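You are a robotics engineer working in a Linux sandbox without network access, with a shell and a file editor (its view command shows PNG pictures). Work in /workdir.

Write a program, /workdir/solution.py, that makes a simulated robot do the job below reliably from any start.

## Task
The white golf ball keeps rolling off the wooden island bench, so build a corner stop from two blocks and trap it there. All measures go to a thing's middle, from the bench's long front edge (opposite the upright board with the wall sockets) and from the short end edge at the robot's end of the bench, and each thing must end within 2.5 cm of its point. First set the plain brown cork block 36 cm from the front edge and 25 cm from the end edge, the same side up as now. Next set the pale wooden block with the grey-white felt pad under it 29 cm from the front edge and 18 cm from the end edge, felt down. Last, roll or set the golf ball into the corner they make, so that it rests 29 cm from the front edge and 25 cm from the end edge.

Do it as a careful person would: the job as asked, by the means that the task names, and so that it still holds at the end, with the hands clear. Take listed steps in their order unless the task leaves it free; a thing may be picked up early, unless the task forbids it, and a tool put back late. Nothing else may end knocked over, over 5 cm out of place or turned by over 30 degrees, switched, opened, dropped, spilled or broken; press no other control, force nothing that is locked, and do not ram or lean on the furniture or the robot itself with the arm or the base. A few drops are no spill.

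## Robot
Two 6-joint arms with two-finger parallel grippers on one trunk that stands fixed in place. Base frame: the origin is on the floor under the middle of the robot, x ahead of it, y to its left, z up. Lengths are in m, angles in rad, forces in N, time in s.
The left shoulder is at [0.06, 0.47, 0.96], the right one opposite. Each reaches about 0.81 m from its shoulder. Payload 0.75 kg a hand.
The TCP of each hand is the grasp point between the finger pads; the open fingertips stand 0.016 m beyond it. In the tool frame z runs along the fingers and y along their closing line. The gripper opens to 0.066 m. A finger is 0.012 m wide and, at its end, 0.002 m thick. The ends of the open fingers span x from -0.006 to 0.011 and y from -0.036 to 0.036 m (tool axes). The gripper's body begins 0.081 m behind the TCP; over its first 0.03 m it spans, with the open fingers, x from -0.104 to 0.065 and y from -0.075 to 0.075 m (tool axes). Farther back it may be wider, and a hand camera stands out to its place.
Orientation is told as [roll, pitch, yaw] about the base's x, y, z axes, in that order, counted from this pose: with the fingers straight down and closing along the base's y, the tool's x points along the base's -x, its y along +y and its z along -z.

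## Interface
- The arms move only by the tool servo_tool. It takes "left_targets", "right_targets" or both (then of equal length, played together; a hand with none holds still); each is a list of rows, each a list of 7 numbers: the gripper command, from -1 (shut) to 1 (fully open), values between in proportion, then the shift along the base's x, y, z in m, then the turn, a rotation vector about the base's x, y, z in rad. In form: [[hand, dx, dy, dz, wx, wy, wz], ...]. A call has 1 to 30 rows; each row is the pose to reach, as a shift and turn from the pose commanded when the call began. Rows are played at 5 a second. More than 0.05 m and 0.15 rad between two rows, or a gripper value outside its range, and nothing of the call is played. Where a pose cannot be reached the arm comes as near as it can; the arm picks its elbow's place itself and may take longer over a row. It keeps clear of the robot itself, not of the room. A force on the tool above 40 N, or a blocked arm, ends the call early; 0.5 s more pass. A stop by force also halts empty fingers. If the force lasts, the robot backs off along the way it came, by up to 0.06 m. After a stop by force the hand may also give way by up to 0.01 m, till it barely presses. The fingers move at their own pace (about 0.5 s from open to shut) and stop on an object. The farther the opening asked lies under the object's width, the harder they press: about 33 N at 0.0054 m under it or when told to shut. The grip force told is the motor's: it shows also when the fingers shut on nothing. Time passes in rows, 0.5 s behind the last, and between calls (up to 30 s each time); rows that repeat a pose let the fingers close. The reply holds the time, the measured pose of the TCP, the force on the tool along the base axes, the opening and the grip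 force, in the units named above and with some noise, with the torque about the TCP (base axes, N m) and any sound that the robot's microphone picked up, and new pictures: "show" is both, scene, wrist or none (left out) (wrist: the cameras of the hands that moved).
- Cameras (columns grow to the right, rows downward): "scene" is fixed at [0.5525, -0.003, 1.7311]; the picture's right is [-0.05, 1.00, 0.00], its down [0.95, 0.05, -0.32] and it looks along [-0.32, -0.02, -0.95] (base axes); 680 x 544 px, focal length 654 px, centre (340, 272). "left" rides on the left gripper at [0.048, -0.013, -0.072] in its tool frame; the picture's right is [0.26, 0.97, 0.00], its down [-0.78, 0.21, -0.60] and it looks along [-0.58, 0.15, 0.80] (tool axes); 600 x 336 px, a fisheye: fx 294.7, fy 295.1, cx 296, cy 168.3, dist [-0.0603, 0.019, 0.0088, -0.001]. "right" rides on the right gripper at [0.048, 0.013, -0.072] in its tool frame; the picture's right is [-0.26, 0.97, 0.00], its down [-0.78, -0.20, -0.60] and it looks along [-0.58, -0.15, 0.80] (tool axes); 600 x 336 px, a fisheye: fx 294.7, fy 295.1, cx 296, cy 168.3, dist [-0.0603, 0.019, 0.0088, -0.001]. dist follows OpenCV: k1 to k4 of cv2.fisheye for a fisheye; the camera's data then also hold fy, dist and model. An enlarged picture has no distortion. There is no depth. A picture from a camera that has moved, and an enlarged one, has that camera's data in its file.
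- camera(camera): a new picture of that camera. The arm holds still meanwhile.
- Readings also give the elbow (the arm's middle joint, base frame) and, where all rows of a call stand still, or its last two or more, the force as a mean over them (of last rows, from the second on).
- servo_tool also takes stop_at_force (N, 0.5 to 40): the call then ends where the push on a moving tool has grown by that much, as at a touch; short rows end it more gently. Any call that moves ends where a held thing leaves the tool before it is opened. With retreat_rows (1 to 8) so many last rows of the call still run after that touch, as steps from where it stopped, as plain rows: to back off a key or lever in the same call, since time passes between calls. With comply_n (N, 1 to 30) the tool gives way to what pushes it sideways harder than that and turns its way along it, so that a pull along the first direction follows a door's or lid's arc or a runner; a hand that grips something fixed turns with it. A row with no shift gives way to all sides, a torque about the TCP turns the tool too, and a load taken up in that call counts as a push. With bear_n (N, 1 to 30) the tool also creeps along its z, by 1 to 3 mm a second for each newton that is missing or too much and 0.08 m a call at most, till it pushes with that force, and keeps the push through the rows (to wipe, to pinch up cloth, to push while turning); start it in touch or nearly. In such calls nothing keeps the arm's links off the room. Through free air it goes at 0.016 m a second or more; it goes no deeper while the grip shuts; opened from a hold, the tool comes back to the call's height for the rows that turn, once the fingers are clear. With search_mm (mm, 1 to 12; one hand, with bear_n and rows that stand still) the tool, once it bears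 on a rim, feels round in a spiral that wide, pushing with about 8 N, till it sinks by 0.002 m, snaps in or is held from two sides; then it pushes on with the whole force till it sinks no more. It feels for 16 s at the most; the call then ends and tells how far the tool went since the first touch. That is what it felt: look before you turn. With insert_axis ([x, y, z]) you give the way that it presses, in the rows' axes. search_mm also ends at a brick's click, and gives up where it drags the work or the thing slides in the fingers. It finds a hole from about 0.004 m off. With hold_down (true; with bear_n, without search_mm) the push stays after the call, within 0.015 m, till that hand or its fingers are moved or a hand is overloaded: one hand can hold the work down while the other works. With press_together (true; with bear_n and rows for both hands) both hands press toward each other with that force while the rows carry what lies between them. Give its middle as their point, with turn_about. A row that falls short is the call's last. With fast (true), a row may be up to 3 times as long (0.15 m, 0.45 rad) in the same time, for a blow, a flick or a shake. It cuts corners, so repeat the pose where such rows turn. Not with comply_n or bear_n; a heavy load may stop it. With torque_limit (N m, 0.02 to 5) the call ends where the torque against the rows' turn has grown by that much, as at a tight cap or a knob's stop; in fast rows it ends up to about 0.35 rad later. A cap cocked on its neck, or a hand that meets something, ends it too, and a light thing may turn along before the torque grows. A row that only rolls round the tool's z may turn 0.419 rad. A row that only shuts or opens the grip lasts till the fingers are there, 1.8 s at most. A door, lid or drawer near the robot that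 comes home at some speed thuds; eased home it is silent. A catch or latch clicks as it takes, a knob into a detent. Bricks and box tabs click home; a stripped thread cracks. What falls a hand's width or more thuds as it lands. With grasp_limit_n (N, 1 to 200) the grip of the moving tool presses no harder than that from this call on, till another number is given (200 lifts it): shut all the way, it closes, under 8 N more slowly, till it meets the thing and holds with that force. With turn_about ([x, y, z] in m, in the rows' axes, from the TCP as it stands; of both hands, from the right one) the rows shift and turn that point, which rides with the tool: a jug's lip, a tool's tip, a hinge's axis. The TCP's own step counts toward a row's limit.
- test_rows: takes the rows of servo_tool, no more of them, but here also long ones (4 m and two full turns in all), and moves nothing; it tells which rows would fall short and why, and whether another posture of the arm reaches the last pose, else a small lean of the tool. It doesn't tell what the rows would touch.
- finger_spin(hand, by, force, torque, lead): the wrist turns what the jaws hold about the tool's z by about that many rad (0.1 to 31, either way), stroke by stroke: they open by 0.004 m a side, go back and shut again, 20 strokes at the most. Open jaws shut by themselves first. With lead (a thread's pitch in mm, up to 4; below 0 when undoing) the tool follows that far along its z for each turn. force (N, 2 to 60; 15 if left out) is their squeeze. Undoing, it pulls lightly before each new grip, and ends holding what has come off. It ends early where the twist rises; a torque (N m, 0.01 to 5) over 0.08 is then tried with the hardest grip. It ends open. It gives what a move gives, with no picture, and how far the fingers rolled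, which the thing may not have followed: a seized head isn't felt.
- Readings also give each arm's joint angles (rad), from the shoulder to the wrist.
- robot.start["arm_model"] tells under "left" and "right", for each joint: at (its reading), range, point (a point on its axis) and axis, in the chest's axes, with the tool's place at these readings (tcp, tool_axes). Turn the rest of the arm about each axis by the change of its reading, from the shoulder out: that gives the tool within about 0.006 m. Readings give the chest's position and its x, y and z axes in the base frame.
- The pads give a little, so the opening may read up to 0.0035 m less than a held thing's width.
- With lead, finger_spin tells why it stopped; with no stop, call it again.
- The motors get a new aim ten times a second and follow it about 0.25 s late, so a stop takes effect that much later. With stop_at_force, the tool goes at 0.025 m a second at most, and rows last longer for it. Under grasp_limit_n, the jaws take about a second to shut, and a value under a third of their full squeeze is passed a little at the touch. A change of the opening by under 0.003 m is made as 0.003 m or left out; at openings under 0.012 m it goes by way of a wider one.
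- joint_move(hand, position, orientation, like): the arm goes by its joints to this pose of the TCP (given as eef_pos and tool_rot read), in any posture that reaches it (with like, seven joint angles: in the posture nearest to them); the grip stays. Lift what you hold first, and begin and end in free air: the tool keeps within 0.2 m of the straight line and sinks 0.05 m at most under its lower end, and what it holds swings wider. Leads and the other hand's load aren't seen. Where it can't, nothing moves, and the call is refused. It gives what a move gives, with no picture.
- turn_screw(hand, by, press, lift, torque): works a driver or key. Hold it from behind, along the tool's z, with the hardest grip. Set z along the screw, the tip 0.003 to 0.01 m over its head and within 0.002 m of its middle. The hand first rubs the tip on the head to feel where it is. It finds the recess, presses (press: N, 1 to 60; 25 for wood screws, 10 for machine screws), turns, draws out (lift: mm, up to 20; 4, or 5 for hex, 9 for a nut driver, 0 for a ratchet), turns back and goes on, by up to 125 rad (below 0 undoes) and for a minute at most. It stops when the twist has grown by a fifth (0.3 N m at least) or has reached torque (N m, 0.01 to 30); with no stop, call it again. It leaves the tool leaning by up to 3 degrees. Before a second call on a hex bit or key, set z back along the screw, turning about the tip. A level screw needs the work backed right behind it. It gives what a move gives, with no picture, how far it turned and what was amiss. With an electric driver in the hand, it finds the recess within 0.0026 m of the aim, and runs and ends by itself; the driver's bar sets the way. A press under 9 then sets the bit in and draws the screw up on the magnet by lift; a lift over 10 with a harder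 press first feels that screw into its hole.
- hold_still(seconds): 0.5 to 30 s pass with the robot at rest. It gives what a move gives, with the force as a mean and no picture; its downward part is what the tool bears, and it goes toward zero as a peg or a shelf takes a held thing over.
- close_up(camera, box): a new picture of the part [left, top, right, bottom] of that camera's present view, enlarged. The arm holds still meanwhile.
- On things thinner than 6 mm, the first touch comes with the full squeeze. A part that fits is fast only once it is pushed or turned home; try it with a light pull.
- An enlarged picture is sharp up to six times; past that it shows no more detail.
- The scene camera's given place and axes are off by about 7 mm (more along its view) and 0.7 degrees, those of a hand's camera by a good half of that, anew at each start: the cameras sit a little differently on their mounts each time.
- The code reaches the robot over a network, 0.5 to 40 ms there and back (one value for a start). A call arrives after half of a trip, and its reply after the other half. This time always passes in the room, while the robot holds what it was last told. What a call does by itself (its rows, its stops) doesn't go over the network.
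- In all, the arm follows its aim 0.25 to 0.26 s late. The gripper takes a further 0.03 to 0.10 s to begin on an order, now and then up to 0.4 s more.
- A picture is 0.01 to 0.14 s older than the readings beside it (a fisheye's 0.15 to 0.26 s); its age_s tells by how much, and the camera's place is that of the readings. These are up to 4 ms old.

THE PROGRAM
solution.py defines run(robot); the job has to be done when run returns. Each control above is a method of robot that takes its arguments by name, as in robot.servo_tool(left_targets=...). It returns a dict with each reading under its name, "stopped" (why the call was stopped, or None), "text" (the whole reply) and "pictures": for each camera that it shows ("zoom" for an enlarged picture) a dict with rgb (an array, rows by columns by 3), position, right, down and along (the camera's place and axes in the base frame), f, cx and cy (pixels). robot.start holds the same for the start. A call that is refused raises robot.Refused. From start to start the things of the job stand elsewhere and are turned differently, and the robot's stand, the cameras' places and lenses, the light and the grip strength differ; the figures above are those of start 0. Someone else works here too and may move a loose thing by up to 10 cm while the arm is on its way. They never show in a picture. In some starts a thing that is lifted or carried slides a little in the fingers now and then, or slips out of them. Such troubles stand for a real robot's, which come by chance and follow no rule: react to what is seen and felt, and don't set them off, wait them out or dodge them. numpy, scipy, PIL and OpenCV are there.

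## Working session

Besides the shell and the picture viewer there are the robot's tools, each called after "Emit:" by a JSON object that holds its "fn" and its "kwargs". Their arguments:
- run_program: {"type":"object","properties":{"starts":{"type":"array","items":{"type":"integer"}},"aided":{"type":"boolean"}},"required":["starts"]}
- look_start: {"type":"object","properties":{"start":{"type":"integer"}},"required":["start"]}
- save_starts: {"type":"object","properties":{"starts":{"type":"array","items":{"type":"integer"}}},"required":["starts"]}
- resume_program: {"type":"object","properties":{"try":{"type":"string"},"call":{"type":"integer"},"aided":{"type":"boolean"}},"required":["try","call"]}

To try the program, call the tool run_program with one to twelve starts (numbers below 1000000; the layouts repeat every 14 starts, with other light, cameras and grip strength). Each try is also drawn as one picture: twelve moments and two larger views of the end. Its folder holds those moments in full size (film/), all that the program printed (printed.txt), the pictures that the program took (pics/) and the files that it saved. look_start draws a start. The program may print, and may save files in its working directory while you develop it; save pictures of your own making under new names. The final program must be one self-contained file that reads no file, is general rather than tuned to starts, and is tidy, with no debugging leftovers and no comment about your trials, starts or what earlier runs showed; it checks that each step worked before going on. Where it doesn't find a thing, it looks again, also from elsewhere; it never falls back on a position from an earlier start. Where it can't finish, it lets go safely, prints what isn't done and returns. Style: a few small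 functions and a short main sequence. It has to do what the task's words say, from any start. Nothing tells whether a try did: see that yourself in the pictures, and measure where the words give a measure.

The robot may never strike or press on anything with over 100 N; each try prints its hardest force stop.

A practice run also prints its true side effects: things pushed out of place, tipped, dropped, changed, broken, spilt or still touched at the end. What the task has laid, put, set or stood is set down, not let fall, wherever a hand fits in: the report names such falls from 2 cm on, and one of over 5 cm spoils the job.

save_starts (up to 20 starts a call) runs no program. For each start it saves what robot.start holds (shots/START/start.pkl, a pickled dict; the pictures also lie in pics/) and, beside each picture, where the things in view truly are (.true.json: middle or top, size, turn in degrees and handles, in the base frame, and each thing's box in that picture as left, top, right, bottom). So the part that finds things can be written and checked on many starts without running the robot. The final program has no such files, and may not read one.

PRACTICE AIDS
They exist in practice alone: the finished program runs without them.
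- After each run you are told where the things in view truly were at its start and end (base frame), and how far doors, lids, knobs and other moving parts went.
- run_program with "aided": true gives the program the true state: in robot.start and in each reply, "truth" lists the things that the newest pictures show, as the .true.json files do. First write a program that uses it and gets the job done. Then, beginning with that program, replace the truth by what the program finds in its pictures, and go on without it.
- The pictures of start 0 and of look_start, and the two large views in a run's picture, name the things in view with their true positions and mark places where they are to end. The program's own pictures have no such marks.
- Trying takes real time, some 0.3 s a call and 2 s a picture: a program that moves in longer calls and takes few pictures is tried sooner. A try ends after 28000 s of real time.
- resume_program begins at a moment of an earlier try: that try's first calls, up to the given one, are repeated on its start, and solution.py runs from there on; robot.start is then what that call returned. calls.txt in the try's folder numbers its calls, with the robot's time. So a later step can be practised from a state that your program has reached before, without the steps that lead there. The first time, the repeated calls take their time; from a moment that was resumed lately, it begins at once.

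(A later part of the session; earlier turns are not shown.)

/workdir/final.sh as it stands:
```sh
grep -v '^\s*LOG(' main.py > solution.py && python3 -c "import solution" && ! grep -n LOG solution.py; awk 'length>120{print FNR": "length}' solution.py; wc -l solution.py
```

```bash
cd /workdir && cp main.py main_v6.py && sh final.sh && python3 -m pyflakes solution.py 2>/dev/null; sed -n '/^def scene_view/,/^def take/p' solution.py; sed -n '/^class Bench/,/def map_clutter/p' solution.py; grep -n "#" solution.py | sed -n 1,80p
```

```text
850 solution.py
def scene_view(robot):
    return View(robot.camera(camera="scene")["pictures"]["scene"])


def lookouts(arms):
    """The views of the hands' cameras from over the bench, one after the other."""
    for side, pose in LOOKOUT.items():
        arms[side].go(pose)
        view = View(arms[side].picture())
        arms[side].park()
        yield view


def find_corner(robot, arms):
    """The bench's corner in the scene camera's terms, even where only a hand's camera shows it."""
    if (corner := find_bench(scene_view(robot))) is not None:
        return corner
    for view in lookouts(arms):
        if (rough := find_bench(view)) is not None:
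            bench = Bench(scene_view(robot), rough)
            bench.spots = bench.find(bench.view, THINGS, least=0.6)
            if bench.spots and (corner := find_bench(bench.aligned(view))) is not None:
                return corner
    raise Retry("the bench's corner is not in sight")


def views(robot, arms, bench):
    """Views to search in turn, each with the share of an outline that has to show in it."""
    yield bench.view, 0.6
    yield scene_view(robot), 0.6
    for view in lookouts(arms):
        yield bench.aligned(view), 0.7
    yield scene_view(robot), 0.45


def survey(robot, arms, corner):
    """Park the hands and measure the things on the bench, and its corner if that isn't known yet."""
    for arm in arms.values():
        arm.park()
    corner = find_corner(robot, arms) if corner is None else corner
    bench = Bench(scene_view(robot), corner)
    for view, least in views(robot, arms, bench):
        bench.spots.update(bench.find(view, [thing for thing in THINGS if thing not in bench.spots], least))
        if len(bench.spots) == len(THINGS):
            break
    bench.map_clutter()
    return bench


def confirm(robot, bench, things, within=0.012):
    """Give up the step if the scene camera shows one of these things away from its spot."""
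    for thing, spot in bench.find(scene_view(robot), things, least=0.8).items():
        if distance(spot, bench.spots[thing]) > within:
            raise Retry(f"the {thing.name} has moved")


def take(bench, arm, thing, grip):
class Bench:
    """The bench as last measured: its corner, the spots of the three things, and what else stands on it."""
    view: View
    corner: np.ndarray
    spots: dict = field(default_factory=dict)
    free: np.ndarray = None     # over the view, the distance to the nearest clutter

    @property
    def axes(self):
        return heading(self.corner[2] + np.array([0, np.pi / 2]))

    def spot(self, from_end, from_front, yaw):
        return np.r_[self.corner[:2] + [from_end, from_front] @ self.axes, self.corner[2] + yaw, 0]

    def measures(self, points):
        """Distances from the end edge and from the front edge."""
        return (points[..., :2] - self.corner[:2]) @ self.axes.T

    def find(self, view, things, least):
        """The spots of those of the things that show at least this share of their outlines in a view."""
        low, high = self.corner[:2] - 0.01, self.corner[:2] + [0.45, 0.62]
        fits = {thing: find(view, thing, low, high, np.arange(0, np.pi, np.pi / 15)) for thing in things}
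        return {thing: np.r_[view.flatten(level(spot[:2], spot[3])), spot[2], 0]
                for thing, (spot, share) in fits.items() if share >= least}

    def aligned(self, view):
        """A hand's view, with its camera turned and shifted so that it shows the known things at their spots."""
        def camera(change):
            turn = Rotation.from_rotvec(change[:3])
            axes = {axis: turn.apply(view.cam[axis]) for axis in ("right", "down", "along")}
            return dict(view.cam, position=view.eye + change[3:], **axes)

        def misfit(change):
            pixels = [project(camera(change), level(self.spots[thing][:2], thing.pinch))
                      - project(view.cam, level(spot[:2], thing.pinch)) for thing, spot in seen.items()]
            return np.r_[np.arcsinh(np.ravel(pixels) / 2), change / np.repeat([0.04, 0.005], 3)]

        seen = self.find(view, self.spots, least=0.6)
        return View(camera(least_squares(misfit, np.zeros(6)).x))

    def map_clutter(self):
18:BENCH_Z = 0.88          # height of the bench top
19:SLAB = 0.04             # its thickness
20:EASE = 0.003            # its rounded edges show this far inside their places
21:CLUTTER = 0.065         # height assumed for the other things on it
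26:HANDOVER = np.array([0.35, 0])          # where both arms reach well
27:REACH = 0.595           # shoulder to wrist, with the elbow still a little bent
29:WRIST = 0.205           # wrist to the point between the fingertips
30:PINCH = np.array([0.003, 0, 0.005])     # that point from the TCP, in tool axes
33:TOLERANCE = 0.015       # of the 0.025 allowed, the rest is left for the error of measuring
34:ROUNDS = 24             # of measuring and moving, at the most
35:PATIENCE = 7            # rounds in a row that may come to nothing
36:HOVER = 0.10            # from where the hand first looks at a thing
37:LIFT = 0.03             # things are carried low, round what stands in the way
38:HIGH_LIFT = 0.085       # and over it only where there is no way round
44:    size: tuple         # of its body, a box with rounded edges
46:    foot: float         # height of the pad under the body
47:    pinch: float        # height at which it is gripped
48:    colour: tuple       # least and greatest (warmth, lightness) of its top against the bench
49:    tints: tuple        # weights of warmth and lightness that make its outline stand out
50:    goal: tuple         # from the end edge, from the front edge, yaw against the front edge
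51:    play: tuple         # aimed this far beside the goal, to leave the fingers room in the corner
52:    bleach: float = 0.0     # warmth that it loses in glare
53:    shine: float = 0.0      # further weight of lightness where the outline runs along its top
88:# ---------------------------------------------------------------- seeing
196:    # Frame and shelf show past the end edge, but not next to the corner.
201:    # Seen from outside, the outline is the slab's lower edge.
287:    # The edge between a block's top and its end can pass for its outline.
316:    free: np.ndarray = None     # over the view, the distance to the nearest clutter
377:# ---------------------------------------------------------------- planning
382:    yaw: float          # the way the hand faces
383:    lean: float         # of the fingers towards that way, for reach
384:    ahead: float        # of the thing's middle
576:# ---------------------------------------------------------------- moving
582:        self.aim = self.pose(near=PARK[side])   # the pose last commanded, which the soft arm trails
583:        self.mount = (0, np.zeros(3))           # the best result of find_mount so far
584:        self.offset = np.zeros(4)               # a spot as this arm finds it, less the same spot in the scene camera
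585:        self.failures = []                      # the poses of grips that came to nothing
793:    if now - pose[2] > 0.03:    # more than it can have slid in the fingers
832:    moved = []      # for each round, the thing that it moved, or None
```

Emit:
{"fn": "run_program", "kwargs": {"starts": [1000,1001,1002,1003,1004,1005,1006,1007,1008,1009,1010,1011]}}

```text
start 1000: the program ran to its end; ended at 227 s after 112 calls; force stops 0; side effects: none; picture: runs/023_start1000/film.png
truly, at the start (base frame, m): waxing cork middle [0.378, -0.145, 0.897], turned -90.0 degrees; island bench top top [1.35, 0.055, 0.88], turned -90.0 degrees; felt block middle [0.359, 0.08, 0.899], turned 0.0 degrees; golf ball middle [0.31, -0.09, 0.901], turned -171.0 degrees; pack charger middle [0.4, 0.265, 0.906], turned 0.0 degrees; cell test button middle [0.565, 0.215, 0.962], slid to -0.0 (shut 0.0, open 0.005); cell tester probe middle [0.6, 0.306, 1.1], turned to 0.0 degrees (shut 0.0, open 90.0); cell tester middle [0.6, 0.248, 0.952], turned 0.0 degrees; pack charger cord middle [0.463, 0.417, 0.919]; green d cell middle [0.65, 0.055, 0.91], turned 0.0 degrees
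truly, at the end (base frame, m): waxing cork middle [0.493, 0.087, 0.897], turned 0.0 degrees; island bench top top [1.35, 0.055, 0.88], turned -90.0 degrees; felt block middle [0.428, 0.019, 0.899], turned -89.0 degrees; golf ball middle [0.498, 0.012, 0.901], turned 168.0 degrees; pack charger middle [0.4, 0.265, 0.906], turned 0.0 degrees
truly, parts that move: cell test button slides from 0 (shut) to 5 (open) mm: -0 at the start, -0 to -0 on the way, -0 at the end; cell tester probe turns from 0 (shut) to 90 (open) degrees: 0 at the start, 0 to 0 on the way, 0 at the end; soldering station switch turns from 0 (shut) to 50 (open) degrees: -0 at the start, -0 to -0 on the way, -0 at the end
Done.

start 1001: the program ran to its end; ended at 234 s after 111 calls; force stops 0; side effects: none; picture: runs/023_start1001/film.png
truly, at the start (base frame, m): waxing cork middle [0.331, -0.025, 0.897], turned -90.0 degrees; island bench top top [1.35, 0.055, 0.88], turned -90.0 degrees; felt block middle [0.283, 0.209, 0.899], turned 0.0 degrees; golf ball middle [0.303, -0.142, 0.901], turned -68.0 degrees; pack charger middle [0.4, 0.265, 0.906], turned 0.0 degrees; cell test button middle [0.565, 0.215, 0.962], slid to -0.0 (shut 0.0, open 0.005); cell tester probe middle [0.6, 0.306, 1.1], turned to 0.0 degrees (shut 0.0, open 90.0); pack charger cord middle [0.463, 0.417, 0.919]; cell tester middle [0.6, 0.248, 0.952], turned 0.0 degrees; pack charger plug middle [0.49, 0.485, 1.01], turned 0.0 degrees; green d cell middle [0.65, 0.055, 0.91], turned 0.0 degrees
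truly, at the end (base frame, m): waxing cork middle [0.5, 0.087, 0.897], turned 1.0 degrees; island bench top top [1.35, 0.055, 0.88], turned -90.0 degrees; felt block middle [0.423, 0.017, 0.899], turned -91.0 degrees; golf ball middle [0.501, 0.013, 0.901], turned -73.0 degrees; pack charger middle [0.4, 0.265, 0.906], turned 0.0 degrees
truly, parts that move: cell test button slides from 0 (shut) to 5 (open) mm: -0 at the start, -0 to -0 on the way, -0 at the end; cell tester probe turns from 0 (shut) to 90 (open) degrees: 0 at the start, 0 to 0 on the way, 0 at the end; soldering station switch turns from 0 (shut) to 50 (open) degrees: -0 at the start, -0 to -0 on the way, -0 at the end
Done.

start 1002: the program ran to its end; ended at 297 s after 146 calls; force stops 0; side effects: none; picture: runs/023_start1002/film.png
truly, at the start (base frame, m): waxing cork middle [0.351, -0.188, 0.897], turned -90.0 degrees; island bench top top [1.35, 0.055, 0.88], turned -90.0 degrees; felt block middle [0.3, 0.137, 0.899], turned 0.0 degrees; golf ball middle [0.342, -0.014, 0.901], turned 162.0 degrees; pack charger middle [0.4, 0.265, 0.906], turned 0.0 degrees; cell test button middle [0.565, 0.215, 0.962], slid to -0.0 (shut 0.0, open 0.005); cell tester probe middle [0.6, 0.306, 1.1], turned to 0.0 degrees (shut 0.0, open 90.0); cell tester middle [0.6, 0.248, 0.952], turned 0.0 degrees; pack charger cord middle [0.463, 0.417, 0.919]; green d cell middle [0.65, 0.055, 0.91], turned 0.0 degrees
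truly, at the end (base frame, m): waxing cork middle [0.498, 0.088, 0.897], turned 2.0 degrees; island bench top top [1.35, 0.055, 0.88], turned -90.0 degrees; felt block middle [0.429, 0.007, 0.899], turned -94.0 degrees; golf ball middle [0.5, 0.007, 0.901], turned 127.0 degrees; pack charger middle [0.4, 0.265, 0.906], turned 0.0 degrees
truly, parts that move: cell test button slides from 0 (shut) to 5 (open) mm: -0 at the start, -0 to -0 on the way, -0 at the end; cell tester probe turns from 0 (shut) to 90 (open) degrees: 0 at the start, 0 to 0 on the way, 0 at the end; batteries drawer slides from 0 (shut) to 336 (open) mm: 0 at the start, 0 to 0 on the way, 0 at the end; soldering station switch turns from 0 (shut) to 50 (open) degrees: -0 at the start, -0 to -0 on the way, -0 at the end
Done.

start 1003: the program ran to its end; ended at 291 s after 156 calls; force stops 0; side effects: none; picture: runs/023_start1003/film.png
truly, at the start (base frame, m): waxing cork middle [0.39, -0.104, 0.897], turned -90.0 degrees; island bench top top [1.35, 0.055, 0.88], turned -90.0 degrees; felt block middle [0.356, -0.026, 0.899], turned 0.0 degrees; golf ball middle [0.278, -0.072, 0.901], turned -60.0 degrees; pack charger middle [0.4, 0.265, 0.906], turned 0.0 degrees; cell test button middle [0.565, 0.215, 0.962], slid to -0.0 (shut 0.0, open 0.005); cell tester probe middle [0.6, 0.306, 1.1], turned to 0.0 degrees (shut 0.0, open 90.0); cell tester middle [0.6, 0.248, 0.952], turned 0.0 degrees; pack charger cord middle [0.463, 0.417, 0.919]; green d cell middle [0.65, 0.055, 0.91], turned 0.0 degrees
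truly, at the end (base frame, m): waxing cork middle [0.498, 0.087, 0.897], turned -1.0 degrees; island bench top top [1.35, 0.055, 0.88], turned -90.0 degrees; felt block middle [0.432, 0.017, 0.899], turned -89.0 degrees; golf ball middle [0.499, 0.013, 0.901], turned -84.0 degrees; pack charger middle [0.4, 0.265, 0.906], turned 0.0 degrees
truly, parts that move: cell test button slides from 0 (shut) to 5 (open) mm: -0 at the start, -0 to -0 on the way, -0 at the end; cell tester probe turns from 0 (shut) to 90 (open) degrees: 0 at the start, 0 to 0 on the way, 0 at the end; soldering station switch turns from 0 (shut) to 50 (open) degrees: -0 at the start, -0 to -0 on the way, -0 at the end
Done.

start 1004: the program ran to its end; ended at 267 s after 124 calls; force stops 0; side effects: none; picture: runs/023_start1004/film.png
truly, at the start (base frame, m): waxing cork middle [0.387, -0.028, 0.897], turned -90.0 degrees; island bench top top [1.35, 0.055, 0.88], turned -90.0 degrees; felt block middle [0.311, 0.122, 0.899], turned 0.0 degrees; golf ball middle [0.312, -0.104, 0.901], turned 90.0 degrees; pack charger middle [0.4, 0.265, 0.906], turned 0.0 degrees; cell test button middle [0.565, 0.215, 0.962], slid to -0.0 (shut 0.0, open 0.005); cell tester probe middle [0.6, 0.306, 1.1], turned to 0.0 degrees (shut 0.0, open 90.0); pack charger cord middle [0.463, 0.417, 0.919]; cell tester middle [0.6, 0.248, 0.952], turned 0.0 degrees; green d cell middle [0.65, 0.055, 0.91], turned 0.0 degrees; pack charger plug middle [0.49, 0.485, 1.01], turned 0.0 degrees
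truly, at the end (base frame, m): waxing cork middle [0.501, 0.077, 0.897], turned -2.0 degrees; island bench top top [1.35, 0.055, 0.88], turned -90.0 degrees; felt block middle [0.428, 0.01, 0.899], turned -90.0 degrees; golf ball middle [0.502, 0.001, 0.901], turned 83.0 degrees; pack charger middle [0.4, 0.265, 0.906], turned 0.0 degrees
truly, parts that move: cell test button slides from 0 (shut) to 5 (open) mm: -0 at the start, -0 to -0 on the way, -0 at the end; cell tester probe turns from 0 (shut) to 90 (open) degrees: 0 at the start, 0 to 0 on the way, 0 at the end; batteries drawer slides from 0 (shut) to 336 (open) mm: 0 at the start, 0 to 0 on the way, 0 at the end; soldering station switch turns from 0 (shut) to 50 (open) degrees: -0 at the start, -0 to -0 on the way, -0 at the end
Looking again: the cork block is not where it was
Done.

start 1005: the program ran to its end; ended at 266 s after 124 calls; force stops 0; side effects: none; picture: runs/023_start1005/film.png
truly, at the start (base frame, m): waxing cork middle [0.419, -0.061, 0.897], turned -90.0 degrees; island bench top top [1.35, 0.055, 0.88], turned -90.0 degrees; felt block middle [0.326, -0.009, 0.899], turned 0.0 degrees; golf ball middle [0.33, -0.096, 0.901], turned -73.0 degrees; pack charger middle [0.4, 0.265, 0.906], turned 0.0 degrees; cell test button middle [0.565, 0.215, 0.962], slid to -0.0 (shut 0.0, open 0.005); cell tester probe middle [0.6, 0.306, 1.1], turned to 0.0 degrees (shut 0.0, open 90.0); cell tester middle [0.6, 0.248, 0.952], turned 0.0 degrees; pack charger cord middle [0.463, 0.417, 0.919]; green d cell middle [0.65, 0.055, 0.91], turned 0.0 degrees; pack charger plug middle [0.49, 0.485, 1.01], turned 0.0 degrees
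truly, at the end (base frame, m): waxing cork middle [0.496, 0.08, 0.897], turned 1.0 degrees; island bench top top [1.35, 0.055, 0.88], turned -90.0 degrees; felt block middle [0.425, 0.017, 0.899], turned -90.0 degrees; golf ball middle [0.498, 0.008, 0.901], turned -76.0 degrees; pack charger middle [0.4, 0.265, 0.906], turned 0.0 degrees
truly, parts that move: cell test button slides from 0 (shut) to 5 (open) mm: -0 at the start, -0 to -0 on the way, -0 at the end; cell tester probe turns from 0 (shut) to 90 (open) degrees: 0 at the start, 0 to 0 on the way, 0 at the end; soldering station switch turns from 0 (shut) to 50 (open) degrees: -0 at the start, -0 to -0 on the way, -0 at the end
Looking again: the right hand finds the felt block away from where the scene camera shows it
Done.

start 1006: the program ran to its end; ended at 386 s after 186 calls; force stops 0; side effects: none; picture: runs/023_start1006/film.png
truly, at the start (base frame, m): waxing cork middle [0.392, -0.199, 0.897], turned -90.0 degrees; island bench top top [1.35, 0.055, 0.88], turned -90.0 degrees; felt block middle [0.332, 0.046, 0.899], turned 0.0 degrees; golf ball middle [0.267, -0.101, 0.901], turned -93.0 degrees; pack charger middle [0.4, 0.265, 0.906], turned 0.0 degrees; cell test button middle [0.565, 0.215, 0.962], slid to -0.0 (shut 0.0, open 0.005); cell tester probe middle [0.6, 0.306, 1.1], turned to 0.0 degrees (shut 0.0, open 90.0); cell tester middle [0.6, 0.248, 0.952], turned 0.0 degrees; pack charger cord middle [0.463, 0.417, 0.919]; green d cell middle [0.65, 0.055, 0.91], turned 0.0 degrees; pack charger plug middle [0.49, 0.485, 1.01], turned 0.0 degrees
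truly, at the end (base frame, m): waxing cork middle [0.499, 0.088, 0.897], turned -1.0 degrees; island bench top top [1.35, 0.055, 0.88], turned -90.0 degrees; felt block middle [0.423, 0.024, 0.899], turned -87.0 degrees; golf ball middle [0.503, 0.012, 0.901], turned -100.0 degrees; pack charger middle [0.4, 0.265, 0.906], turned 0.0 degrees
truly, parts that move: cell test button slides from 0 (shut) to 5 (open) mm: -0 at the start, -0 to -0 on the way, -0 at the end; cell tester probe turns from 0 (shut) to 90 (open) degrees: 0 at the start, 0 to 0 on the way, 0 at the end; batteries drawer slides from 0 (shut) to 336 (open) mm: 0 at the start, 0 to 0 on the way, 0 at the end; soldering station switch turns from 0 (shut) to 50 (open) degrees: -0 at the start, -0 to -0 on the way, -0 at the end
Looking again: the right hand finds the cork block away from where the scene camera shows it
Done.

start 1007: the program ran to its end; ended at 292 s after 149 calls; force stops 0; side effects: none; picture: runs/023_start1007/film.png
truly, at the start (base frame, m): waxing cork middle [0.385, -0.166, 0.897], turned -90.0 degrees; island bench top top [1.4, 0.105, 0.88], turned -90.0 degrees; felt block middle [0.344, 0.11, 0.899], turned 0.0 degrees; golf ball middle [0.329, -0.017, 0.901], turned 21.0 degrees; pack charger middle [0.45, 0.315, 0.906], turned 0.0 degrees; cell test button middle [0.615, 0.265, 0.962], slid to -0.0 (shut 0.0, open 0.005)
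truly, at the end (base frame, m): waxing cork middle [0.548, 0.141, 0.897], turned -1.0 degrees; island bench top top [1.4, 0.105, 0.88], turned -90.0 degrees; felt block middle [0.476, 0.075, 0.899], turned -90.0 degrees; golf ball middle [0.547, 0.066, 0.901], turned 27.0 degrees
truly, parts that move: cell test button slides from 0 (shut) to 5 (open) mm: -0 at the start, -0 to -0 on the way, -0 at the end; batteries drawer slides from 0 (shut) to 336 (open) mm: 0 at the start, 0 to 0 on the way, 0 at the end; cell tester probe turns from 0 (shut) to 90 (open) degrees: 0 at the start, 0 to 0 on the way, 0 at the end; soldering station switch turns from 0 (shut) to 50 (open) degrees: -0 at the start, -0 to -0 on the way, -0 at the end
Done.

start 1008: the program ran to its end; ended at 256 s after 120 calls; force stops 0; side effects: none; picture: runs/023_start1008/film.png
truly, at the start (base frame, m): waxing cork middle [0.398, -0.098, 0.897], turned -90.0 degrees; island bench top top [1.4, 0.055, 0.88], turned -90.0 degrees; felt block middle [0.371, 0.046, 0.899], turned 0.0 degrees; golf ball middle [0.328, -0.019, 0.901], turned 151.0 degrees; pack charger middle [0.45, 0.265, 0.906], turned 0.0 degrees; cell test button middle [0.615, 0.215, 0.962], slid to -0.0 (shut 0.0, open 0.005); cell tester probe middle [0.65, 0.306, 1.1], turned to 0.0 degrees (shut 0.0, open 90.0); pack charger cord middle [0.513, 0.417, 0.919]; cell tester middle [0.65, 0.248, 0.952], turned 0.0 degrees; pack charger plug middle [0.54, 0.485, 1.01], turned 0.0 degrees; green d cell middle [0.7, 0.055, 0.91], turned 0.0 degrees
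truly, at the end (base frame, m): waxing cork middle [0.546, 0.087, 0.897], turned 2.0 degrees; island bench top top [1.4, 0.055, 0.88], turned -90.0 degrees; felt block middle [0.477, 0.005, 0.899], turned 92.0 degrees; golf ball middle [0.551, 0.008, 0.901], turned 143.0 degrees
truly, parts that move: cell test button slides from 0 (shut) to 5 (open) mm: -0 at the start, -0 to -0 on the way, -0 at the end; cell tester probe turns from 0 (shut) to 90 (open) degrees: 0 at the start, 0 to 0 on the way, 0 at the end; soldering station switch turns from 0 (shut) to 50 (open) degrees: -0 at the start, -0 to -0 on the way, -0 at the end
Looking again: the cork block is not where it was
Done.

start 1009: the program ran to its end; ended at 231 s after 110 calls; force stops 0; side effects: none; picture: runs/023_start1009/film.png
truly, at the start (base frame, m): waxing cork middle [0.389, -0.072, 0.897], turned -90.0 degrees; island bench top top [1.35, 0.155, 0.88], turned -90.0 degrees; felt block middle [0.295, 0.078, 0.899], turned 0.0 degrees; golf ball middle [0.426, 0.039, 0.901], turned -173.0 degrees; pack charger middle [0.4, 0.365, 0.906], turned 0.0 degrees; cell test button middle [0.565, 0.315, 0.962], slid to -0.0 (shut 0.0, open 0.005); cell tester probe middle [0.6, 0.406, 1.1], turned to 0.0 degrees (shut 0.0, open 90.0); cell tester middle [0.6, 0.348, 0.952], turned 0.0 degrees; pack charger cord middle [0.463, 0.517, 0.919]; green d cell middle [0.65, 0.155, 0.91], turned 0.0 degrees
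truly, at the end (base frame, m): waxing cork middle [0.501, 0.187, 0.897], turned 2.0 degrees; island bench top top [1.35, 0.155, 0.88], turned -90.0 degrees; felt block middle [0.429, 0.111, 0.899], turned -90.0 degrees; golf ball middle [0.5, 0.106, 0.901], turned -85.0 degrees; pack charger middle [0.4, 0.365, 0.906], turned 0.0 degrees
truly, parts that move: cell test button slides from 0 (shut) to 5 (open) mm: -0 at the start, -0 to -0 on the way, -0 at the end; cell tester probe turns from 0 (shut) to 90 (open) degrees: 0 at the start, 0 to 0 on the way, 0 at the end
Done.

start 1010: the program ran to its end; ended at 212 s after 108 calls; force stops 0; side effects: none; picture: runs/023_start1010/film.png
truly, at the start (base frame, m): waxing cork middle [0.365, -0.113, 0.897], turned -90.0 degrees; island bench top top [1.35, 0.055, 0.88], turned -90.0 degrees; felt block middle [0.329, 0.06, 0.899], turned 0.0 degrees; golf ball middle [0.353, -0.033, 0.901], turned 176.0 degrees; pack charger middle [0.4, 0.265, 0.906], turned 0.0 degrees; cell test button middle [0.565, 0.215, 0.962], slid to -0.0 (shut 0.0, open 0.005); cell tester probe middle [0.6, 0.306, 1.1], turned to 0.0 degrees (shut 0.0, open 90.0); pack charger cord middle [0.463, 0.417, 0.919]; cell tester middle [0.6, 0.248, 0.952], turned 0.0 degrees; green d cell middle [0.65, 0.055, 0.91], turned 0.0 degrees; pack charger plug middle [0.49, 0.485, 1.01], turned 0.0 degrees
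truly, at the end (base frame, m): waxing cork middle [0.502, 0.09, 0.897], turned 0.0 degrees; island bench top top [1.35, 0.055, 0.88], turned -90.0 degrees; felt block middle [0.431, 0.024, 0.899], turned -89.0 degrees; golf ball middle [0.501, 0.021, 0.901], turned 161.0 degrees; pack charger middle [0.4, 0.265, 0.906], turned 0.0 degrees
truly, parts that move: cell test button slides from 0 (shut) to 5 (open) mm: -0 at the start, -0 to -0 on the way, -0 at the end; cell tester probe turns from 0 (shut) to 90 (open) degrees: 0 at the start, 0 to 0 on the way, 0 at the end; soldering station switch turns from 0 (shut) to 50 (open) degrees: -0 at the start, -0 to -0 on the way, -0 at the end
Done.

start 1011: the program ran to its end; ended at 320 s after 158 calls; force stops 0; side effects: none; picture: runs/023_start1011/film.png
truly, at the start (base frame, m): waxing cork middle [0.391, -0.232, 0.897], turned -90.0 degrees; island bench top top [1.35, 0.055, 0.88], turned -90.0 degrees; felt block middle [0.347, 0.129, 0.899], turned 0.0 degrees; golf ball middle [0.294, -0.091, 0.901], turned 40.0 degrees; pack charger middle [0.4, 0.265, 0.906], turned 0.0 degrees; cell test button middle [0.565, 0.215, 0.962], slid to -0.0 (shut 0.0, open 0.005); cell tester probe middle [0.6, 0.306, 1.1], turned to 0.0 degrees (shut 0.0, open 90.0); cell tester middle [0.6, 0.248, 0.952], turned 0.0 degrees; pack charger cord middle [0.463, 0.417, 0.919]; green d cell middle [0.65, 0.055, 0.91], turned 0.0 degrees; pack charger plug middle [0.49, 0.485, 1.01], turned 0.0 degrees
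truly, at the end (base frame, m): waxing cork middle [0.497, 0.082, 0.897], turned 0.0 degrees; island bench top top [1.35, 0.055, 0.88], turned -90.0 degrees; felt block middle [0.424, 0.01, 0.899], turned -88.0 degrees; golf ball middle [0.503, 0.005, 0.901], turned 29.0 degrees; pack charger middle [0.4, 0.265, 0.906], turned 0.0 degrees
truly, parts that move: cell test button slides from 0 (shut) to 5 (open) mm: -0 at the start, -0 to -0 on the way, -0 at the end; cell tester probe turns from 0 (shut) to 90 (open) degrees: 0 at the start, 0 to 0 on the way, 0 at the end; batteries drawer slides from 0 (shut) to 336 (open) mm: 0 at the start, 0 to 0 on the way, 0 at the end; soldering station switch turns from 0 (shut) to 50 (open) degrees: -0 at the start, -0 to -0 on the way, -0 at the end
Looking again: the felt block is not where it was
Done.
```

View /workdir/runs/023_start1006/film.png

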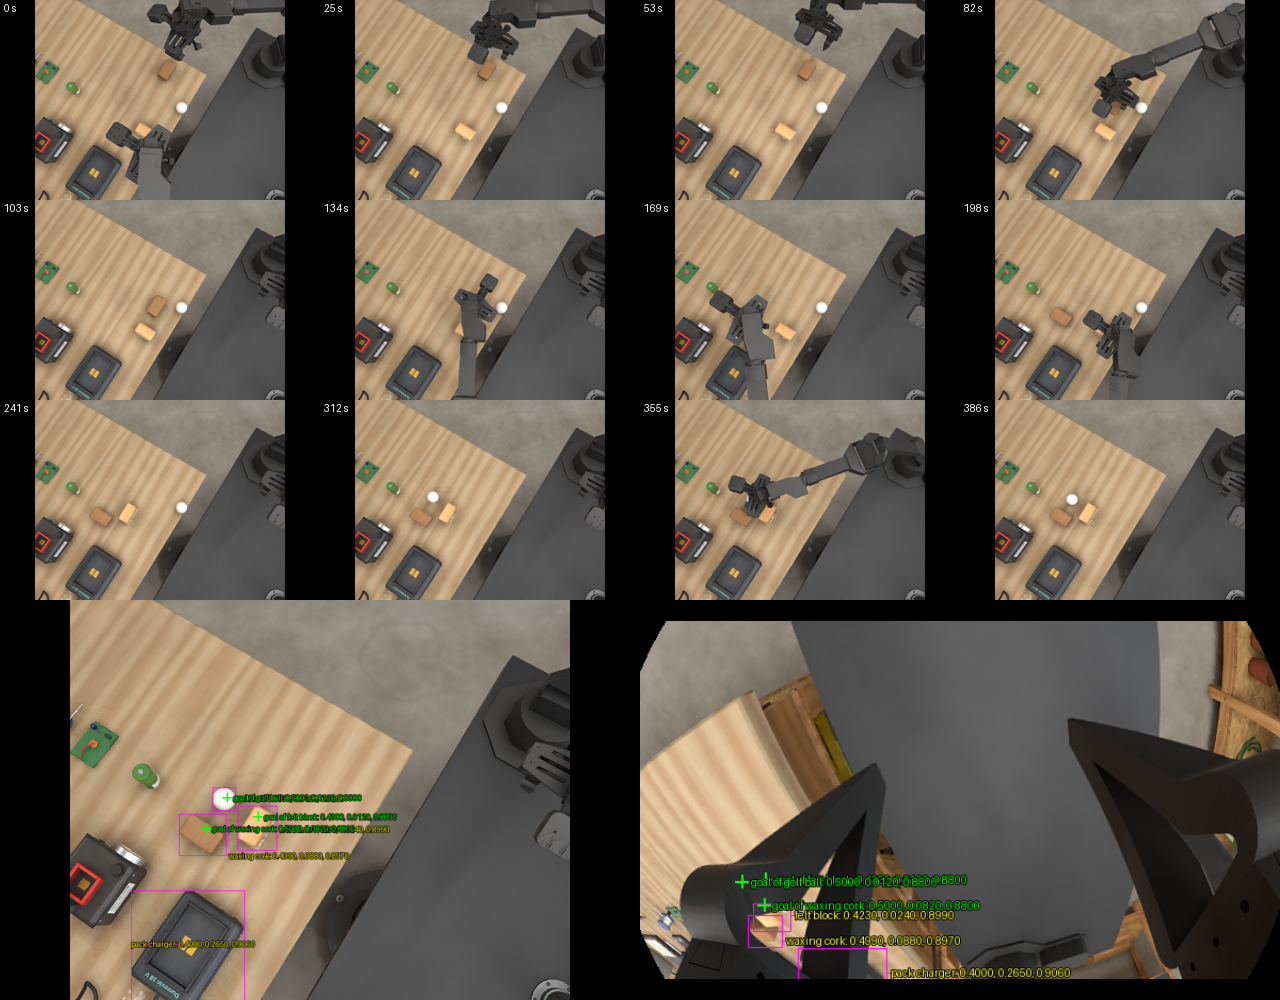

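Emit:
{"fn": "run_program", "kwargs": {"starts": [1012,1013,1014,1015,1016,1017,1018,1019,1020,1021,1022,1023]}}

```text
start 1012: the program ran to its end; ended at 380 s after 198 calls; force stops 0; side effects: none; picture: runs/024_start1012/film.png
truly, at the start (base frame, m): waxing cork middle [0.333, -0.239, 0.897], turned -90.0 degrees; island bench top top [1.35, 0.055, 0.88], turned -90.0 degrees; felt block middle [0.303, 0.099, 0.899], turned 0.0 degrees; golf ball middle [0.294, 0.034, 0.901], turned -122.0 degrees; pack charger middle [0.4, 0.265, 0.906], turned 0.0 degrees; cell test button middle [0.565, 0.215, 0.962], slid to -0.0 (shut 0.0, open 0.005); cell tester probe middle [0.6, 0.306, 1.1], turned to 0.0 degrees (shut 0.0, open 90.0); pack charger cord middle [0.463, 0.417, 0.919]; cell tester middle [0.6, 0.248, 0.952], turned 0.0 degrees; green d cell middle [0.65, 0.055, 0.91], turned 0.0 degrees; pack charger plug middle [0.49, 0.485, 1.01], turned 0.0 degrees
truly, at the end (base frame, m): waxing cork middle [0.501, 0.086, 0.897], turned 1.0 degrees; island bench top top [1.35, 0.055, 0.88], turned -90.0 degrees; felt block middle [0.422, 0.003, 0.899], turned -89.0 degrees; golf ball middle [0.501, 0.007, 0.901], turned -149.0 degrees; pack charger middle [0.4, 0.265, 0.906], turned 0.0 degrees
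truly, parts that move: cell test button slides from 0 (shut) to 5 (open) mm: -0 at the start, -0 to -0 on the way, -0 at the end; cell tester probe turns from 0 (shut) to 90 (open) degrees: 0 at the start, 0 to 0 on the way, 0 at the end; batteries drawer slides from 0 (shut) to 336 (open) mm: 0 at the start, 0 to 0 on the way, 0 at the end; soldering station switch turns from 0 (shut) to 50 (open) degrees: -0 at the start, -0 to -0 on the way, -0 at the end
Looking again: the left arm stopped: stopped in row 7 (left hand): the held thing left the tool; the commanded pose is now the measured one
Looking again: the left arm stopped: stopped in row 9 (left hand): the held thing left the tool; the commanded pose is now the measured one
Looking again: the felt block is not where it was
Done.

start 1013: the program ran to its end; ended at 277 s after 143 calls; force stops 0; side effects: none; picture: runs/024_start1013/film.png
truly, at the start (base frame, m): waxing cork middle [0.381, -0.18, 0.897], turned -90.0 degrees; island bench top top [1.35, 0.055, 0.88], turned -90.0 degrees; felt block middle [0.357, 0.068, 0.899], turned 0.0 degrees; golf ball middle [0.275, -0.033, 0.901], turned -138.0 degrees; pack charger middle [0.4, 0.265, 0.906], turned 0.0 degrees; cell test button middle [0.565, 0.215, 0.962], slid to -0.0 (shut 0.0, open 0.005); cell tester probe middle [0.6, 0.306, 1.1], turned to 0.0 degrees (shut 0.0, open 90.0); cell tester middle [0.6, 0.248, 0.952], turned 0.0 degrees; pack charger cord middle [0.463, 0.417, 0.919]; green d cell middle [0.65, 0.055, 0.91], turned 0.0 degrees; pack charger plug middle [0.49, 0.485, 1.01], turned 0.0 degrees
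truly, at the end (base frame, m): waxing cork middle [0.498, 0.085, 0.897], turned 1.0 degrees; island bench top top [1.35, 0.055, 0.88], turned -90.0 degrees; felt block middle [0.425, 0.016, 0.899], turned -90.0 degrees; golf ball middle [0.499, 0.014, 0.901], turned -153.0 degrees; pack charger middle [0.4, 0.265, 0.906], turned 0.0 degrees
truly, parts that move: cell test button slides from 0 (shut) to 5 (open) mm: -0 at the start, -0 to -0 on the way, -0 at the end; cell tester probe turns from 0 (shut) to 90 (open) degrees: 0 at the start, 0 to 0 on the way, 0 at the end; soldering station switch turns from 0 (shut) to 50 (open) degrees: -0 at the start, -0 to -0 on the way, -0 at the end
Done.

start 1014: the program ran to its end; ended at 303 s after 163 calls; force stops 0; side effects: none; picture: runs/024_start1014/film.png
truly, at the start (base frame, m): waxing cork middle [0.378, -0.145, 0.897], turned -90.0 degrees; island bench top top [1.35, 0.055, 0.88], turned -90.0 degrees; felt block middle [0.359, 0.08, 0.899], turned 0.0 degrees; golf ball middle [0.31, -0.09, 0.901], turned -171.0 degrees; pack charger middle [0.4, 0.265, 0.906], turned 0.0 degrees; cell test button middle [0.565, 0.215, 0.962], slid to -0.0 (shut 0.0, open 0.005); cell tester probe middle [0.6, 0.306, 1.1], turned to 0.0 degrees (shut 0.0, open 90.0); cell tester middle [0.6, 0.248, 0.952], turned 0.0 degrees; pack charger cord middle [0.463, 0.417, 0.919]; green d cell middle [0.65, 0.055, 0.91], turned 0.0 degrees
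truly, at the end (base frame, m): waxing cork middle [0.498, 0.088, 0.897], turned 0.0 degrees; island bench top top [1.35, 0.055, 0.88], turned -90.0 degrees; felt block middle [0.429, 0.015, 0.899], turned -89.0 degrees; golf ball middle [0.5, 0.009, 0.901], turned 178.0 degrees; pack charger middle [0.4, 0.265, 0.906], turned 0.0 degrees
truly, parts that move: cell test button slides from 0 (shut) to 5 (open) mm: -0 at the start, -0 to -0 on the way, -0 at the end; cell tester probe turns from 0 (shut) to 90 (open) degrees: 0 at the start, 0 to 0 on the way, 0 at the end; batteries drawer slides from 0 (shut) to 336 (open) mm: 0 at the start, 0 to 0 on the way, 0 at the end; soldering station switch turns from 0 (shut) to 50 (open) degrees: -0 at the start, -0 to -0 on the way, -0 at the end
Looking again: the cork block is not where it was
Done.

start 1015: the program ran to its end; ended at 218 s after 112 calls; force stops 0; side effects: none; picture: runs/024_start1015/film.png
truly, at the start (base frame, m): waxing cork middle [0.331, -0.025, 0.897], turned -90.0 degrees; island bench top top [1.35, 0.055, 0.88], turned -90.0 degrees; felt block middle [0.283, 0.209, 0.899], turned 0.0 degrees; golf ball middle [0.303, -0.142, 0.901], turned -68.0 degrees; pack charger middle [0.4, 0.265, 0.906], turned 0.0 degrees; cell test button middle [0.565, 0.215, 0.962], slid to -0.0 (shut 0.0, open 0.005); cell tester probe middle [0.6, 0.306, 1.1], turned to 0.0 degrees (shut 0.0, open 90.0); pack charger cord middle [0.463, 0.417, 0.919]; cell tester middle [0.6, 0.248, 0.952], turned 0.0 degrees; pack charger plug middle [0.49, 0.485, 1.01], turned 0.0 degrees; green d cell middle [0.65, 0.055, 0.91], turned 0.0 degrees
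truly, at the end (base frame, m): waxing cork middle [0.506, 0.086, 0.897], turned 1.0 degrees; island bench top top [1.35, 0.055, 0.88], turned -90.0 degrees; felt block middle [0.433, 0.016, 0.899], turned -91.0 degrees; golf ball middle [0.507, 0.013, 0.901], turned -73.0 degrees; pack charger middle [0.401, 0.264, 0.906], turned 1.0 degrees
truly, parts that move: cell test button slides from 0 (shut) to 5 (open) mm: -0 at the start, -0 to -0 on the way, -0 at the end; cell tester probe turns from 0 (shut) to 90 (open) degrees: 0 at the start, 0 to 0 on the way, 0 at the end; soldering station switch turns from 0 (shut) to 50 (open) degrees: -0 at the start, -0 to -0 on the way, -0 at the end
Done.

start 1016: the program ran to its end; ended at 303 s after 159 calls; force stops 0; side effects: none; picture: runs/024_start1016/film.png
truly, at the start (base frame, m): waxing cork middle [0.351, -0.188, 0.897], turned -90.0 degrees; island bench top top [1.35, 0.055, 0.88], turned -90.0 degrees; felt block middle [0.3, 0.137, 0.899], turned 0.0 degrees; golf ball middle [0.342, -0.014, 0.901], turned 162.0 degrees; pack charger middle [0.4, 0.265, 0.906], turned 0.0 degrees; cell test button middle [0.565, 0.215, 0.962], slid to -0.0 (shut 0.0, open 0.005); cell tester probe middle [0.6, 0.306, 1.1], turned to 0.0 degrees (shut 0.0, open 90.0); cell tester middle [0.6, 0.248, 0.952], turned 0.0 degrees; pack charger cord middle [0.463, 0.417, 0.919]; green d cell middle [0.65, 0.055, 0.91], turned 0.0 degrees
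truly, at the end (base frame, m): waxing cork middle [0.495, 0.088, 0.897], turned 1.0 degrees; island bench top top [1.35, 0.055, 0.88], turned -90.0 degrees; felt block middle [0.432, 0.013, 0.899], turned -93.0 degrees; golf ball middle [0.501, 0.01, 0.901], turned 130.0 degrees; pack charger middle [0.4, 0.265, 0.906], turned 0.0 degrees
truly, parts that move: cell test button slides from 0 (shut) to 5 (open) mm: -0 at the start, -0 to -0 on the way, -0 at the end; cell tester probe turns from 0 (shut) to 90 (open) degrees: 0 at the start, 0 to 0 on the way, 0 at the end; batteries drawer slides from 0 (shut) to 336 (open) mm: 0 at the start, 0 to 0 on the way, 0 at the end; soldering station switch turns from 0 (shut) to 50 (open) degrees: -0 at the start, -0 to -0 on the way, -0 at the end
Looking again: the right hand finds the cork block away from where the scene camera shows it
Done.

start 1017: the program ran to its end; ended at 346 s after 193 calls; force stops 0; side effects: none; picture: runs/024_start1017/film.png
truly, at the start (base frame, m): waxing cork middle [0.39, -0.104, 0.897], turned -90.0 degrees; island bench top top [1.35, 0.055, 0.88], turned -90.0 degrees; felt block middle [0.356, -0.026, 0.899], turned 0.0 degrees; golf ball middle [0.278, -0.072, 0.901], turned -60.0 degrees; pack charger middle [0.4, 0.265, 0.906], turned 0.0 degrees; cell test button middle [0.565, 0.215, 0.962], slid to -0.0 (shut 0.0, open 0.005); cell tester probe middle [0.6, 0.306, 1.1], turned to 0.0 degrees (shut 0.0, open 90.0); cell tester middle [0.6, 0.248, 0.952], turned 0.0 degrees; pack charger cord middle [0.463, 0.417, 0.919]; green d cell middle [0.65, 0.055, 0.91], turned 0.0 degrees
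truly, at the end (base frame, m): waxing cork middle [0.5, 0.088, 0.897], turned 0.0 degrees; island bench top top [1.35, 0.055, 0.88], turned -90.0 degrees; felt block middle [0.424, 0.016, 0.899], turned -92.0 degrees; golf ball middle [0.501, 0.01, 0.901], turned -75.0 degrees; pack charger middle [0.4, 0.265, 0.906], turned 0.0 degrees
truly, parts that move: cell test button slides from 0 (shut) to 5 (open) mm: -0 at the start, -0 to -0 on the way, -0 at the end; cell tester probe turns from 0 (shut) to 90 (open) degrees: 0 at the start, 0 to 0 on the way, 0 at the end; soldering station switch turns from 0 (shut) to 50 (open) degrees: -0 at the start, -0 to -0 on the way, -0 at the end
Done.

start 1018: the program ran to its end; ended at 206 s after 113 calls; force stops 0; side effects: none; picture: runs/024_start1018/film.png
truly, at the start (base frame, m): waxing cork middle [0.387, -0.028, 0.897], turned -90.0 degrees; island bench top top [1.35, 0.055, 0.88], turned -90.0 degrees; felt block middle [0.311, 0.122, 0.899], turned 0.0 degrees; golf ball middle [0.312, -0.104, 0.901], turned 90.0 degrees; pack charger middle [0.4, 0.265, 0.906], turned 0.0 degrees; cell test button middle [0.565, 0.215, 0.962], slid to -0.0 (shut 0.0, open 0.005); cell tester probe middle [0.6, 0.306, 1.1], turned to 0.0 degrees (shut 0.0, open 90.0); pack charger cord middle [0.463, 0.417, 0.919]; cell tester middle [0.6, 0.248, 0.952], turned 0.0 degrees; pack charger plug middle [0.49, 0.485, 1.01], turned 0.0 degrees; green d cell middle [0.65, 0.055, 0.91], turned 0.0 degrees
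truly, at the end (base frame, m): waxing cork middle [0.498, 0.083, 0.897], turned 0.0 degrees; island bench top top [1.35, 0.055, 0.88], turned -90.0 degrees; felt block middle [0.429, 0.012, 0.899], turned -90.0 degrees; golf ball middle [0.5, 0.004, 0.901], turned 84.0 degrees; pack charger middle [0.4, 0.265, 0.906], turned 0.0 degrees
truly, parts that move: cell test button slides from 0 (shut) to 5 (open) mm: -0 at the start, -0 to -0 on the way, -0 at the end; cell tester probe turns from 0 (shut) to 90 (open) degrees: 0 at the start, 0 to 0 on the way, 0 at the end; soldering station switch turns from 0 (shut) to 50 (open) degrees: -0 at the start, -0 to -0 on the way, -0 at the end
Done.

start 1019: the program ran to its end; ended at 218 s after 110 calls; force stops 0; side effects: none; picture: runs/024_start1019/film.png
truly, at the start (base frame, m): waxing cork middle [0.419, -0.061, 0.897], turned -90.0 degrees; island bench top top [1.35, 0.055, 0.88], turned -90.0 degrees; felt block middle [0.326, -0.009, 0.899], turned 0.0 degrees; golf ball middle [0.33, -0.096, 0.901], turned -73.0 degrees; pack charger middle [0.4, 0.265, 0.906], turned 0.0 degrees; cell test button middle [0.565, 0.215, 0.962], slid to -0.0 (shut 0.0, open 0.005); cell tester probe middle [0.6, 0.306, 1.1], turned to 0.0 degrees (shut 0.0, open 90.0); cell tester middle [0.6, 0.248, 0.952], turned 0.0 degrees; green d cell middle [0.65, 0.055, 0.91], turned 0.0 degrees; pack charger cord middle [0.463, 0.417, 0.919]
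truly, at the end (base frame, m): waxing cork middle [0.497, 0.079, 0.897], turned 0.0 degrees; island bench top top [1.35, 0.055, 0.88], turned -90.0 degrees; felt block middle [0.428, 0.01, 0.899], turned 90.0 degrees; golf ball middle [0.501, 0.006, 0.901], turned -76.0 degrees; pack charger middle [0.4, 0.265, 0.906], turned 0.0 degrees
truly, parts that move: cell test button slides from 0 (shut) to 5 (open) mm: -0 at the start, -0 to -0 on the way, -0 at the end; cell tester probe turns from 0 (shut) to 90 (open) degrees: 0 at the start, 0 to 0 on the way, 0 at the end; soldering station switch turns from 0 (shut) to 50 (open) degrees: -0 at the start, -0 to -0 on the way, -0 at the end
Done.

start 1020: the program ran to its end; ended at 355 s after 196 calls; force stops 0; side effects: none; picture: runs/024_start1020/film.png
truly, at the start (base frame, m): waxing cork middle [0.392, -0.199, 0.897], turned -90.0 degrees; island bench top top [1.35, 0.055, 0.88], turned -90.0 degrees; felt block middle [0.332, 0.046, 0.899], turned 0.0 degrees; golf ball middle [0.267, -0.101, 0.901], turned -93.0 degrees; pack charger middle [0.4, 0.265, 0.906], turned 0.0 degrees; cell test button middle [0.565, 0.215, 0.962], slid to -0.0 (shut 0.0, open 0.005); cell tester probe middle [0.6, 0.306, 1.1], turned to 0.0 degrees (shut 0.0, open 90.0); cell tester middle [0.6, 0.248, 0.952], turned 0.0 degrees; green d cell middle [0.65, 0.055, 0.91], turned 0.0 degrees; pack charger cord middle [0.463, 0.417, 0.919]
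truly, at the end (base frame, m): waxing cork middle [0.493, 0.073, 0.897], turned 0.0 degrees; island bench top top [1.35, 0.055, 0.88], turned -90.0 degrees; felt block middle [0.423, 0.012, 0.899], turned -85.0 degrees; golf ball middle [0.498, 0.005, 0.901], turned -106.0 degrees; pack charger middle [0.4, 0.265, 0.906], turned 0.0 degrees
truly, parts that move: cell test button slides from 0 (shut) to 5 (open) mm: -0 at the start, -0 to -0 on the way, -0 at the end; cell tester probe turns from 0 (shut) to 90 (open) degrees: 0 at the start, 0 to 0 on the way, 0 at the end; batteries drawer slides from 0 (shut) to 336 (open) mm: 0 at the start, 0 to 0 on the way, 0 at the end; soldering station switch turns from 0 (shut) to 50 (open) degrees: -0 at the start, -0 to -0 on the way, -0 at the end
Looking again: the cork block is not where it was
Done.

start 1021: the program ran to its end; ended at 321 s after 162 calls; force stops 0; side effects: none; picture: runs/024_start1021/film.png
truly, at the start (base frame, m): waxing cork middle [0.385, -0.166, 0.897], turned -90.0 degrees; island bench top top [1.4, 0.105, 0.88], turned -90.0 degrees; felt block middle [0.344, 0.11, 0.899], turned 0.0 degrees; golf ball middle [0.329, -0.017, 0.901], turned 21.0 degrees; pack charger middle [0.45, 0.315, 0.906], turned 0.0 degrees; cell test button middle [0.615, 0.265, 0.962], slid to -0.0 (shut 0.0, open 0.005)
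truly, at the end (base frame, m): waxing cork middle [0.547, 0.132, 0.897], turned 0.0 degrees; island bench top top [1.4, 0.105, 0.88], turned -90.0 degrees; felt block middle [0.473, 0.057, 0.899], turned -89.0 degrees; golf ball middle [0.552, 0.055, 0.901], turned 53.0 degrees
truly, parts that move: cell test button slides from 0 (shut) to 5 (open) mm: -0 at the start, -0 to -0 on the way, -0 at the end; batteries drawer slides from 0 (shut) to 336 (open) mm: 0 at the start, 0 to 0 on the way, 0 at the end; cell tester probe turns from 0 (shut) to 90 (open) degrees: 0 at the start, 0 to 0 on the way, 0 at the end; soldering station switch turns from 0 (shut) to 50 (open) degrees: -0 at the start, -0 to -0 on the way, -0 at the end
Looking again: the cork block is not where it was
Done.

start 1022: the program ran to its end; ended at 199 s after 108 calls; force stops 0; side effects: none; picture: runs/024_start1022/film.png
truly, at the start (base frame, m): waxing cork middle [0.398, -0.098, 0.897], turned -90.0 degrees; island bench top top [1.4, 0.055, 0.88], turned -90.0 degrees; felt block middle [0.371, 0.046, 0.899], turned 0.0 degrees; golf ball middle [0.328, -0.019, 0.901], turned 151.0 degrees; pack charger middle [0.45, 0.265, 0.906], turned 0.0 degrees; cell test button middle [0.615, 0.215, 0.962], slid to -0.0 (shut 0.0, open 0.005); pack charger cord middle [0.513, 0.417, 0.919]; cell tester probe middle [0.65, 0.306, 1.1], turned to 0.0 degrees (shut 0.0, open 90.0); cell tester middle [0.65, 0.248, 0.952], turned 0.0 degrees
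truly, at the end (base frame, m): waxing cork middle [0.548, 0.082, 0.897], turned 5.0 degrees; island bench top top [1.4, 0.055, 0.88], turned -90.0 degrees; felt block middle [0.477, 0.006, 0.899], turned -91.0 degrees; golf ball middle [0.551, 0.006, 0.901], turned 130.0 degrees
truly, parts that move: cell test button slides from 0 (shut) to 5 (open) mm: -0 at the start, -0 to -0 on the way, -0 at the end; cell tester probe turns from 0 (shut) to 90 (open) degrees: 0 at the start, 0 to 0 on the way, 0 at the end; soldering station switch turns from 0 (shut) to 50 (open) degrees: -0 at the start, -0 to -0 on the way, -0 at the end
Done.

start 1023: the program ran to its end; ended at 206 s after 113 calls; force stops 0; side effects: none; picture: runs/024_start1023/film.png
truly, at the start (base frame, m): waxing cork middle [0.389, -0.072, 0.897], turned -90.0 degrees; island bench top top [1.35, 0.155, 0.88], turned -90.0 degrees; felt block middle [0.295, 0.078, 0.899], turned 0.0 degrees; golf ball middle [0.426, 0.039, 0.901], turned -173.0 degrees; pack charger middle [0.4, 0.365, 0.906], turned 0.0 degrees; cell test button middle [0.565, 0.315, 0.962], slid to -0.0 (shut 0.0, open 0.005); cell tester probe middle [0.6, 0.406, 1.1], turned to 0.0 degrees (shut 0.0, open 90.0); cell tester middle [0.6, 0.348, 0.952], turned 0.0 degrees; pack charger cord middle [0.463, 0.517, 0.919]; green d cell middle [0.65, 0.155, 0.91], turned 0.0 degrees
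truly, at the end (base frame, m): waxing cork middle [0.493, 0.191, 0.897], turned 3.0 degrees; island bench top top [1.35, 0.155, 0.88], turned -90.0 degrees; felt block middle [0.418, 0.116, 0.899], turned -90.0 degrees; golf ball middle [0.498, 0.108, 0.901], turned -143.0 degrees; pack charger middle [0.4, 0.365, 0.906], turned 0.0 degrees
truly, parts that move: cell test button slides from 0 (shut) to 5 (open) mm: -0 at the start, -0 to -0 on the way, -0 at the end; cell tester probe turns from 0 (shut) to 90 (open) degrees: 0 at the start, 0 to 0 on the way, 0 at the end
Done.
```

```bash
cd /workdir && cat runs/024_start1012/printed.txt; head -5 runs/024_start1012/calls.txt | cut -c1-200; grep -n -i -E "left the tool|thud|sound" runs/024_start*/calls.txt runs/023_start*/calls.txt | cut -c1-220 | head; ls runs/024_start1012/film runs/024_start1012/pics | head -60 | tr '\n' ' '; cmp solution.py runs/024_start1012/solution.py && echo same
```

```text
Looking again: the left arm stopped: stopped in row 7 (left hand): the held thing left the tool; the commanded pose is now the measured one
Looking again: the left arm stopped: stopped in row 9 (left hand): the held thing left the tool; the commanded pose is now the measured one
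Looking again: the felt block is not where it was
Done.
1 3.4 s servo_tool
2 6.7 s servo_tool
3 6.7 s camera
4 7.3 s camera
5 25.6 s servo_tool
runs/024_start1012/film: 00_0s.png 01_26s.png 02_49s.png 03_83s.png 04_106s.png 05_135s.png 06_157s.png 07_192s.png 08_229s.png 09_305s.png 10_345s.png 11_380s.png  runs/024_start1012/pics: 000_left.json 000_left.png 000_right.json 000_right.png 000_scene.json 000_scene.png 004_scene.json 004_scene.png 005_scene.json 005_scene.png 009_right.json 009_right.png 011_right.json 011_right.png 014_right.json 014_right.png 016_right.json 016_right.png 017_scene.json 017_scene.png 045_scene.json 045_scene.png 049_left.json 049_left.png 051_left.json 051_left.png 054_left.json 054_left.png 056_left.json 056_left.png 057_scene.json 057_scene.png 087_scene.json 087_scene.png 091_left.json 091_left.png 093_left.json 093_left.png 095_left.json 095_left.png 099_left.json 099_left.png 100_scene.json 100_scene.png 114_scene.json same
```

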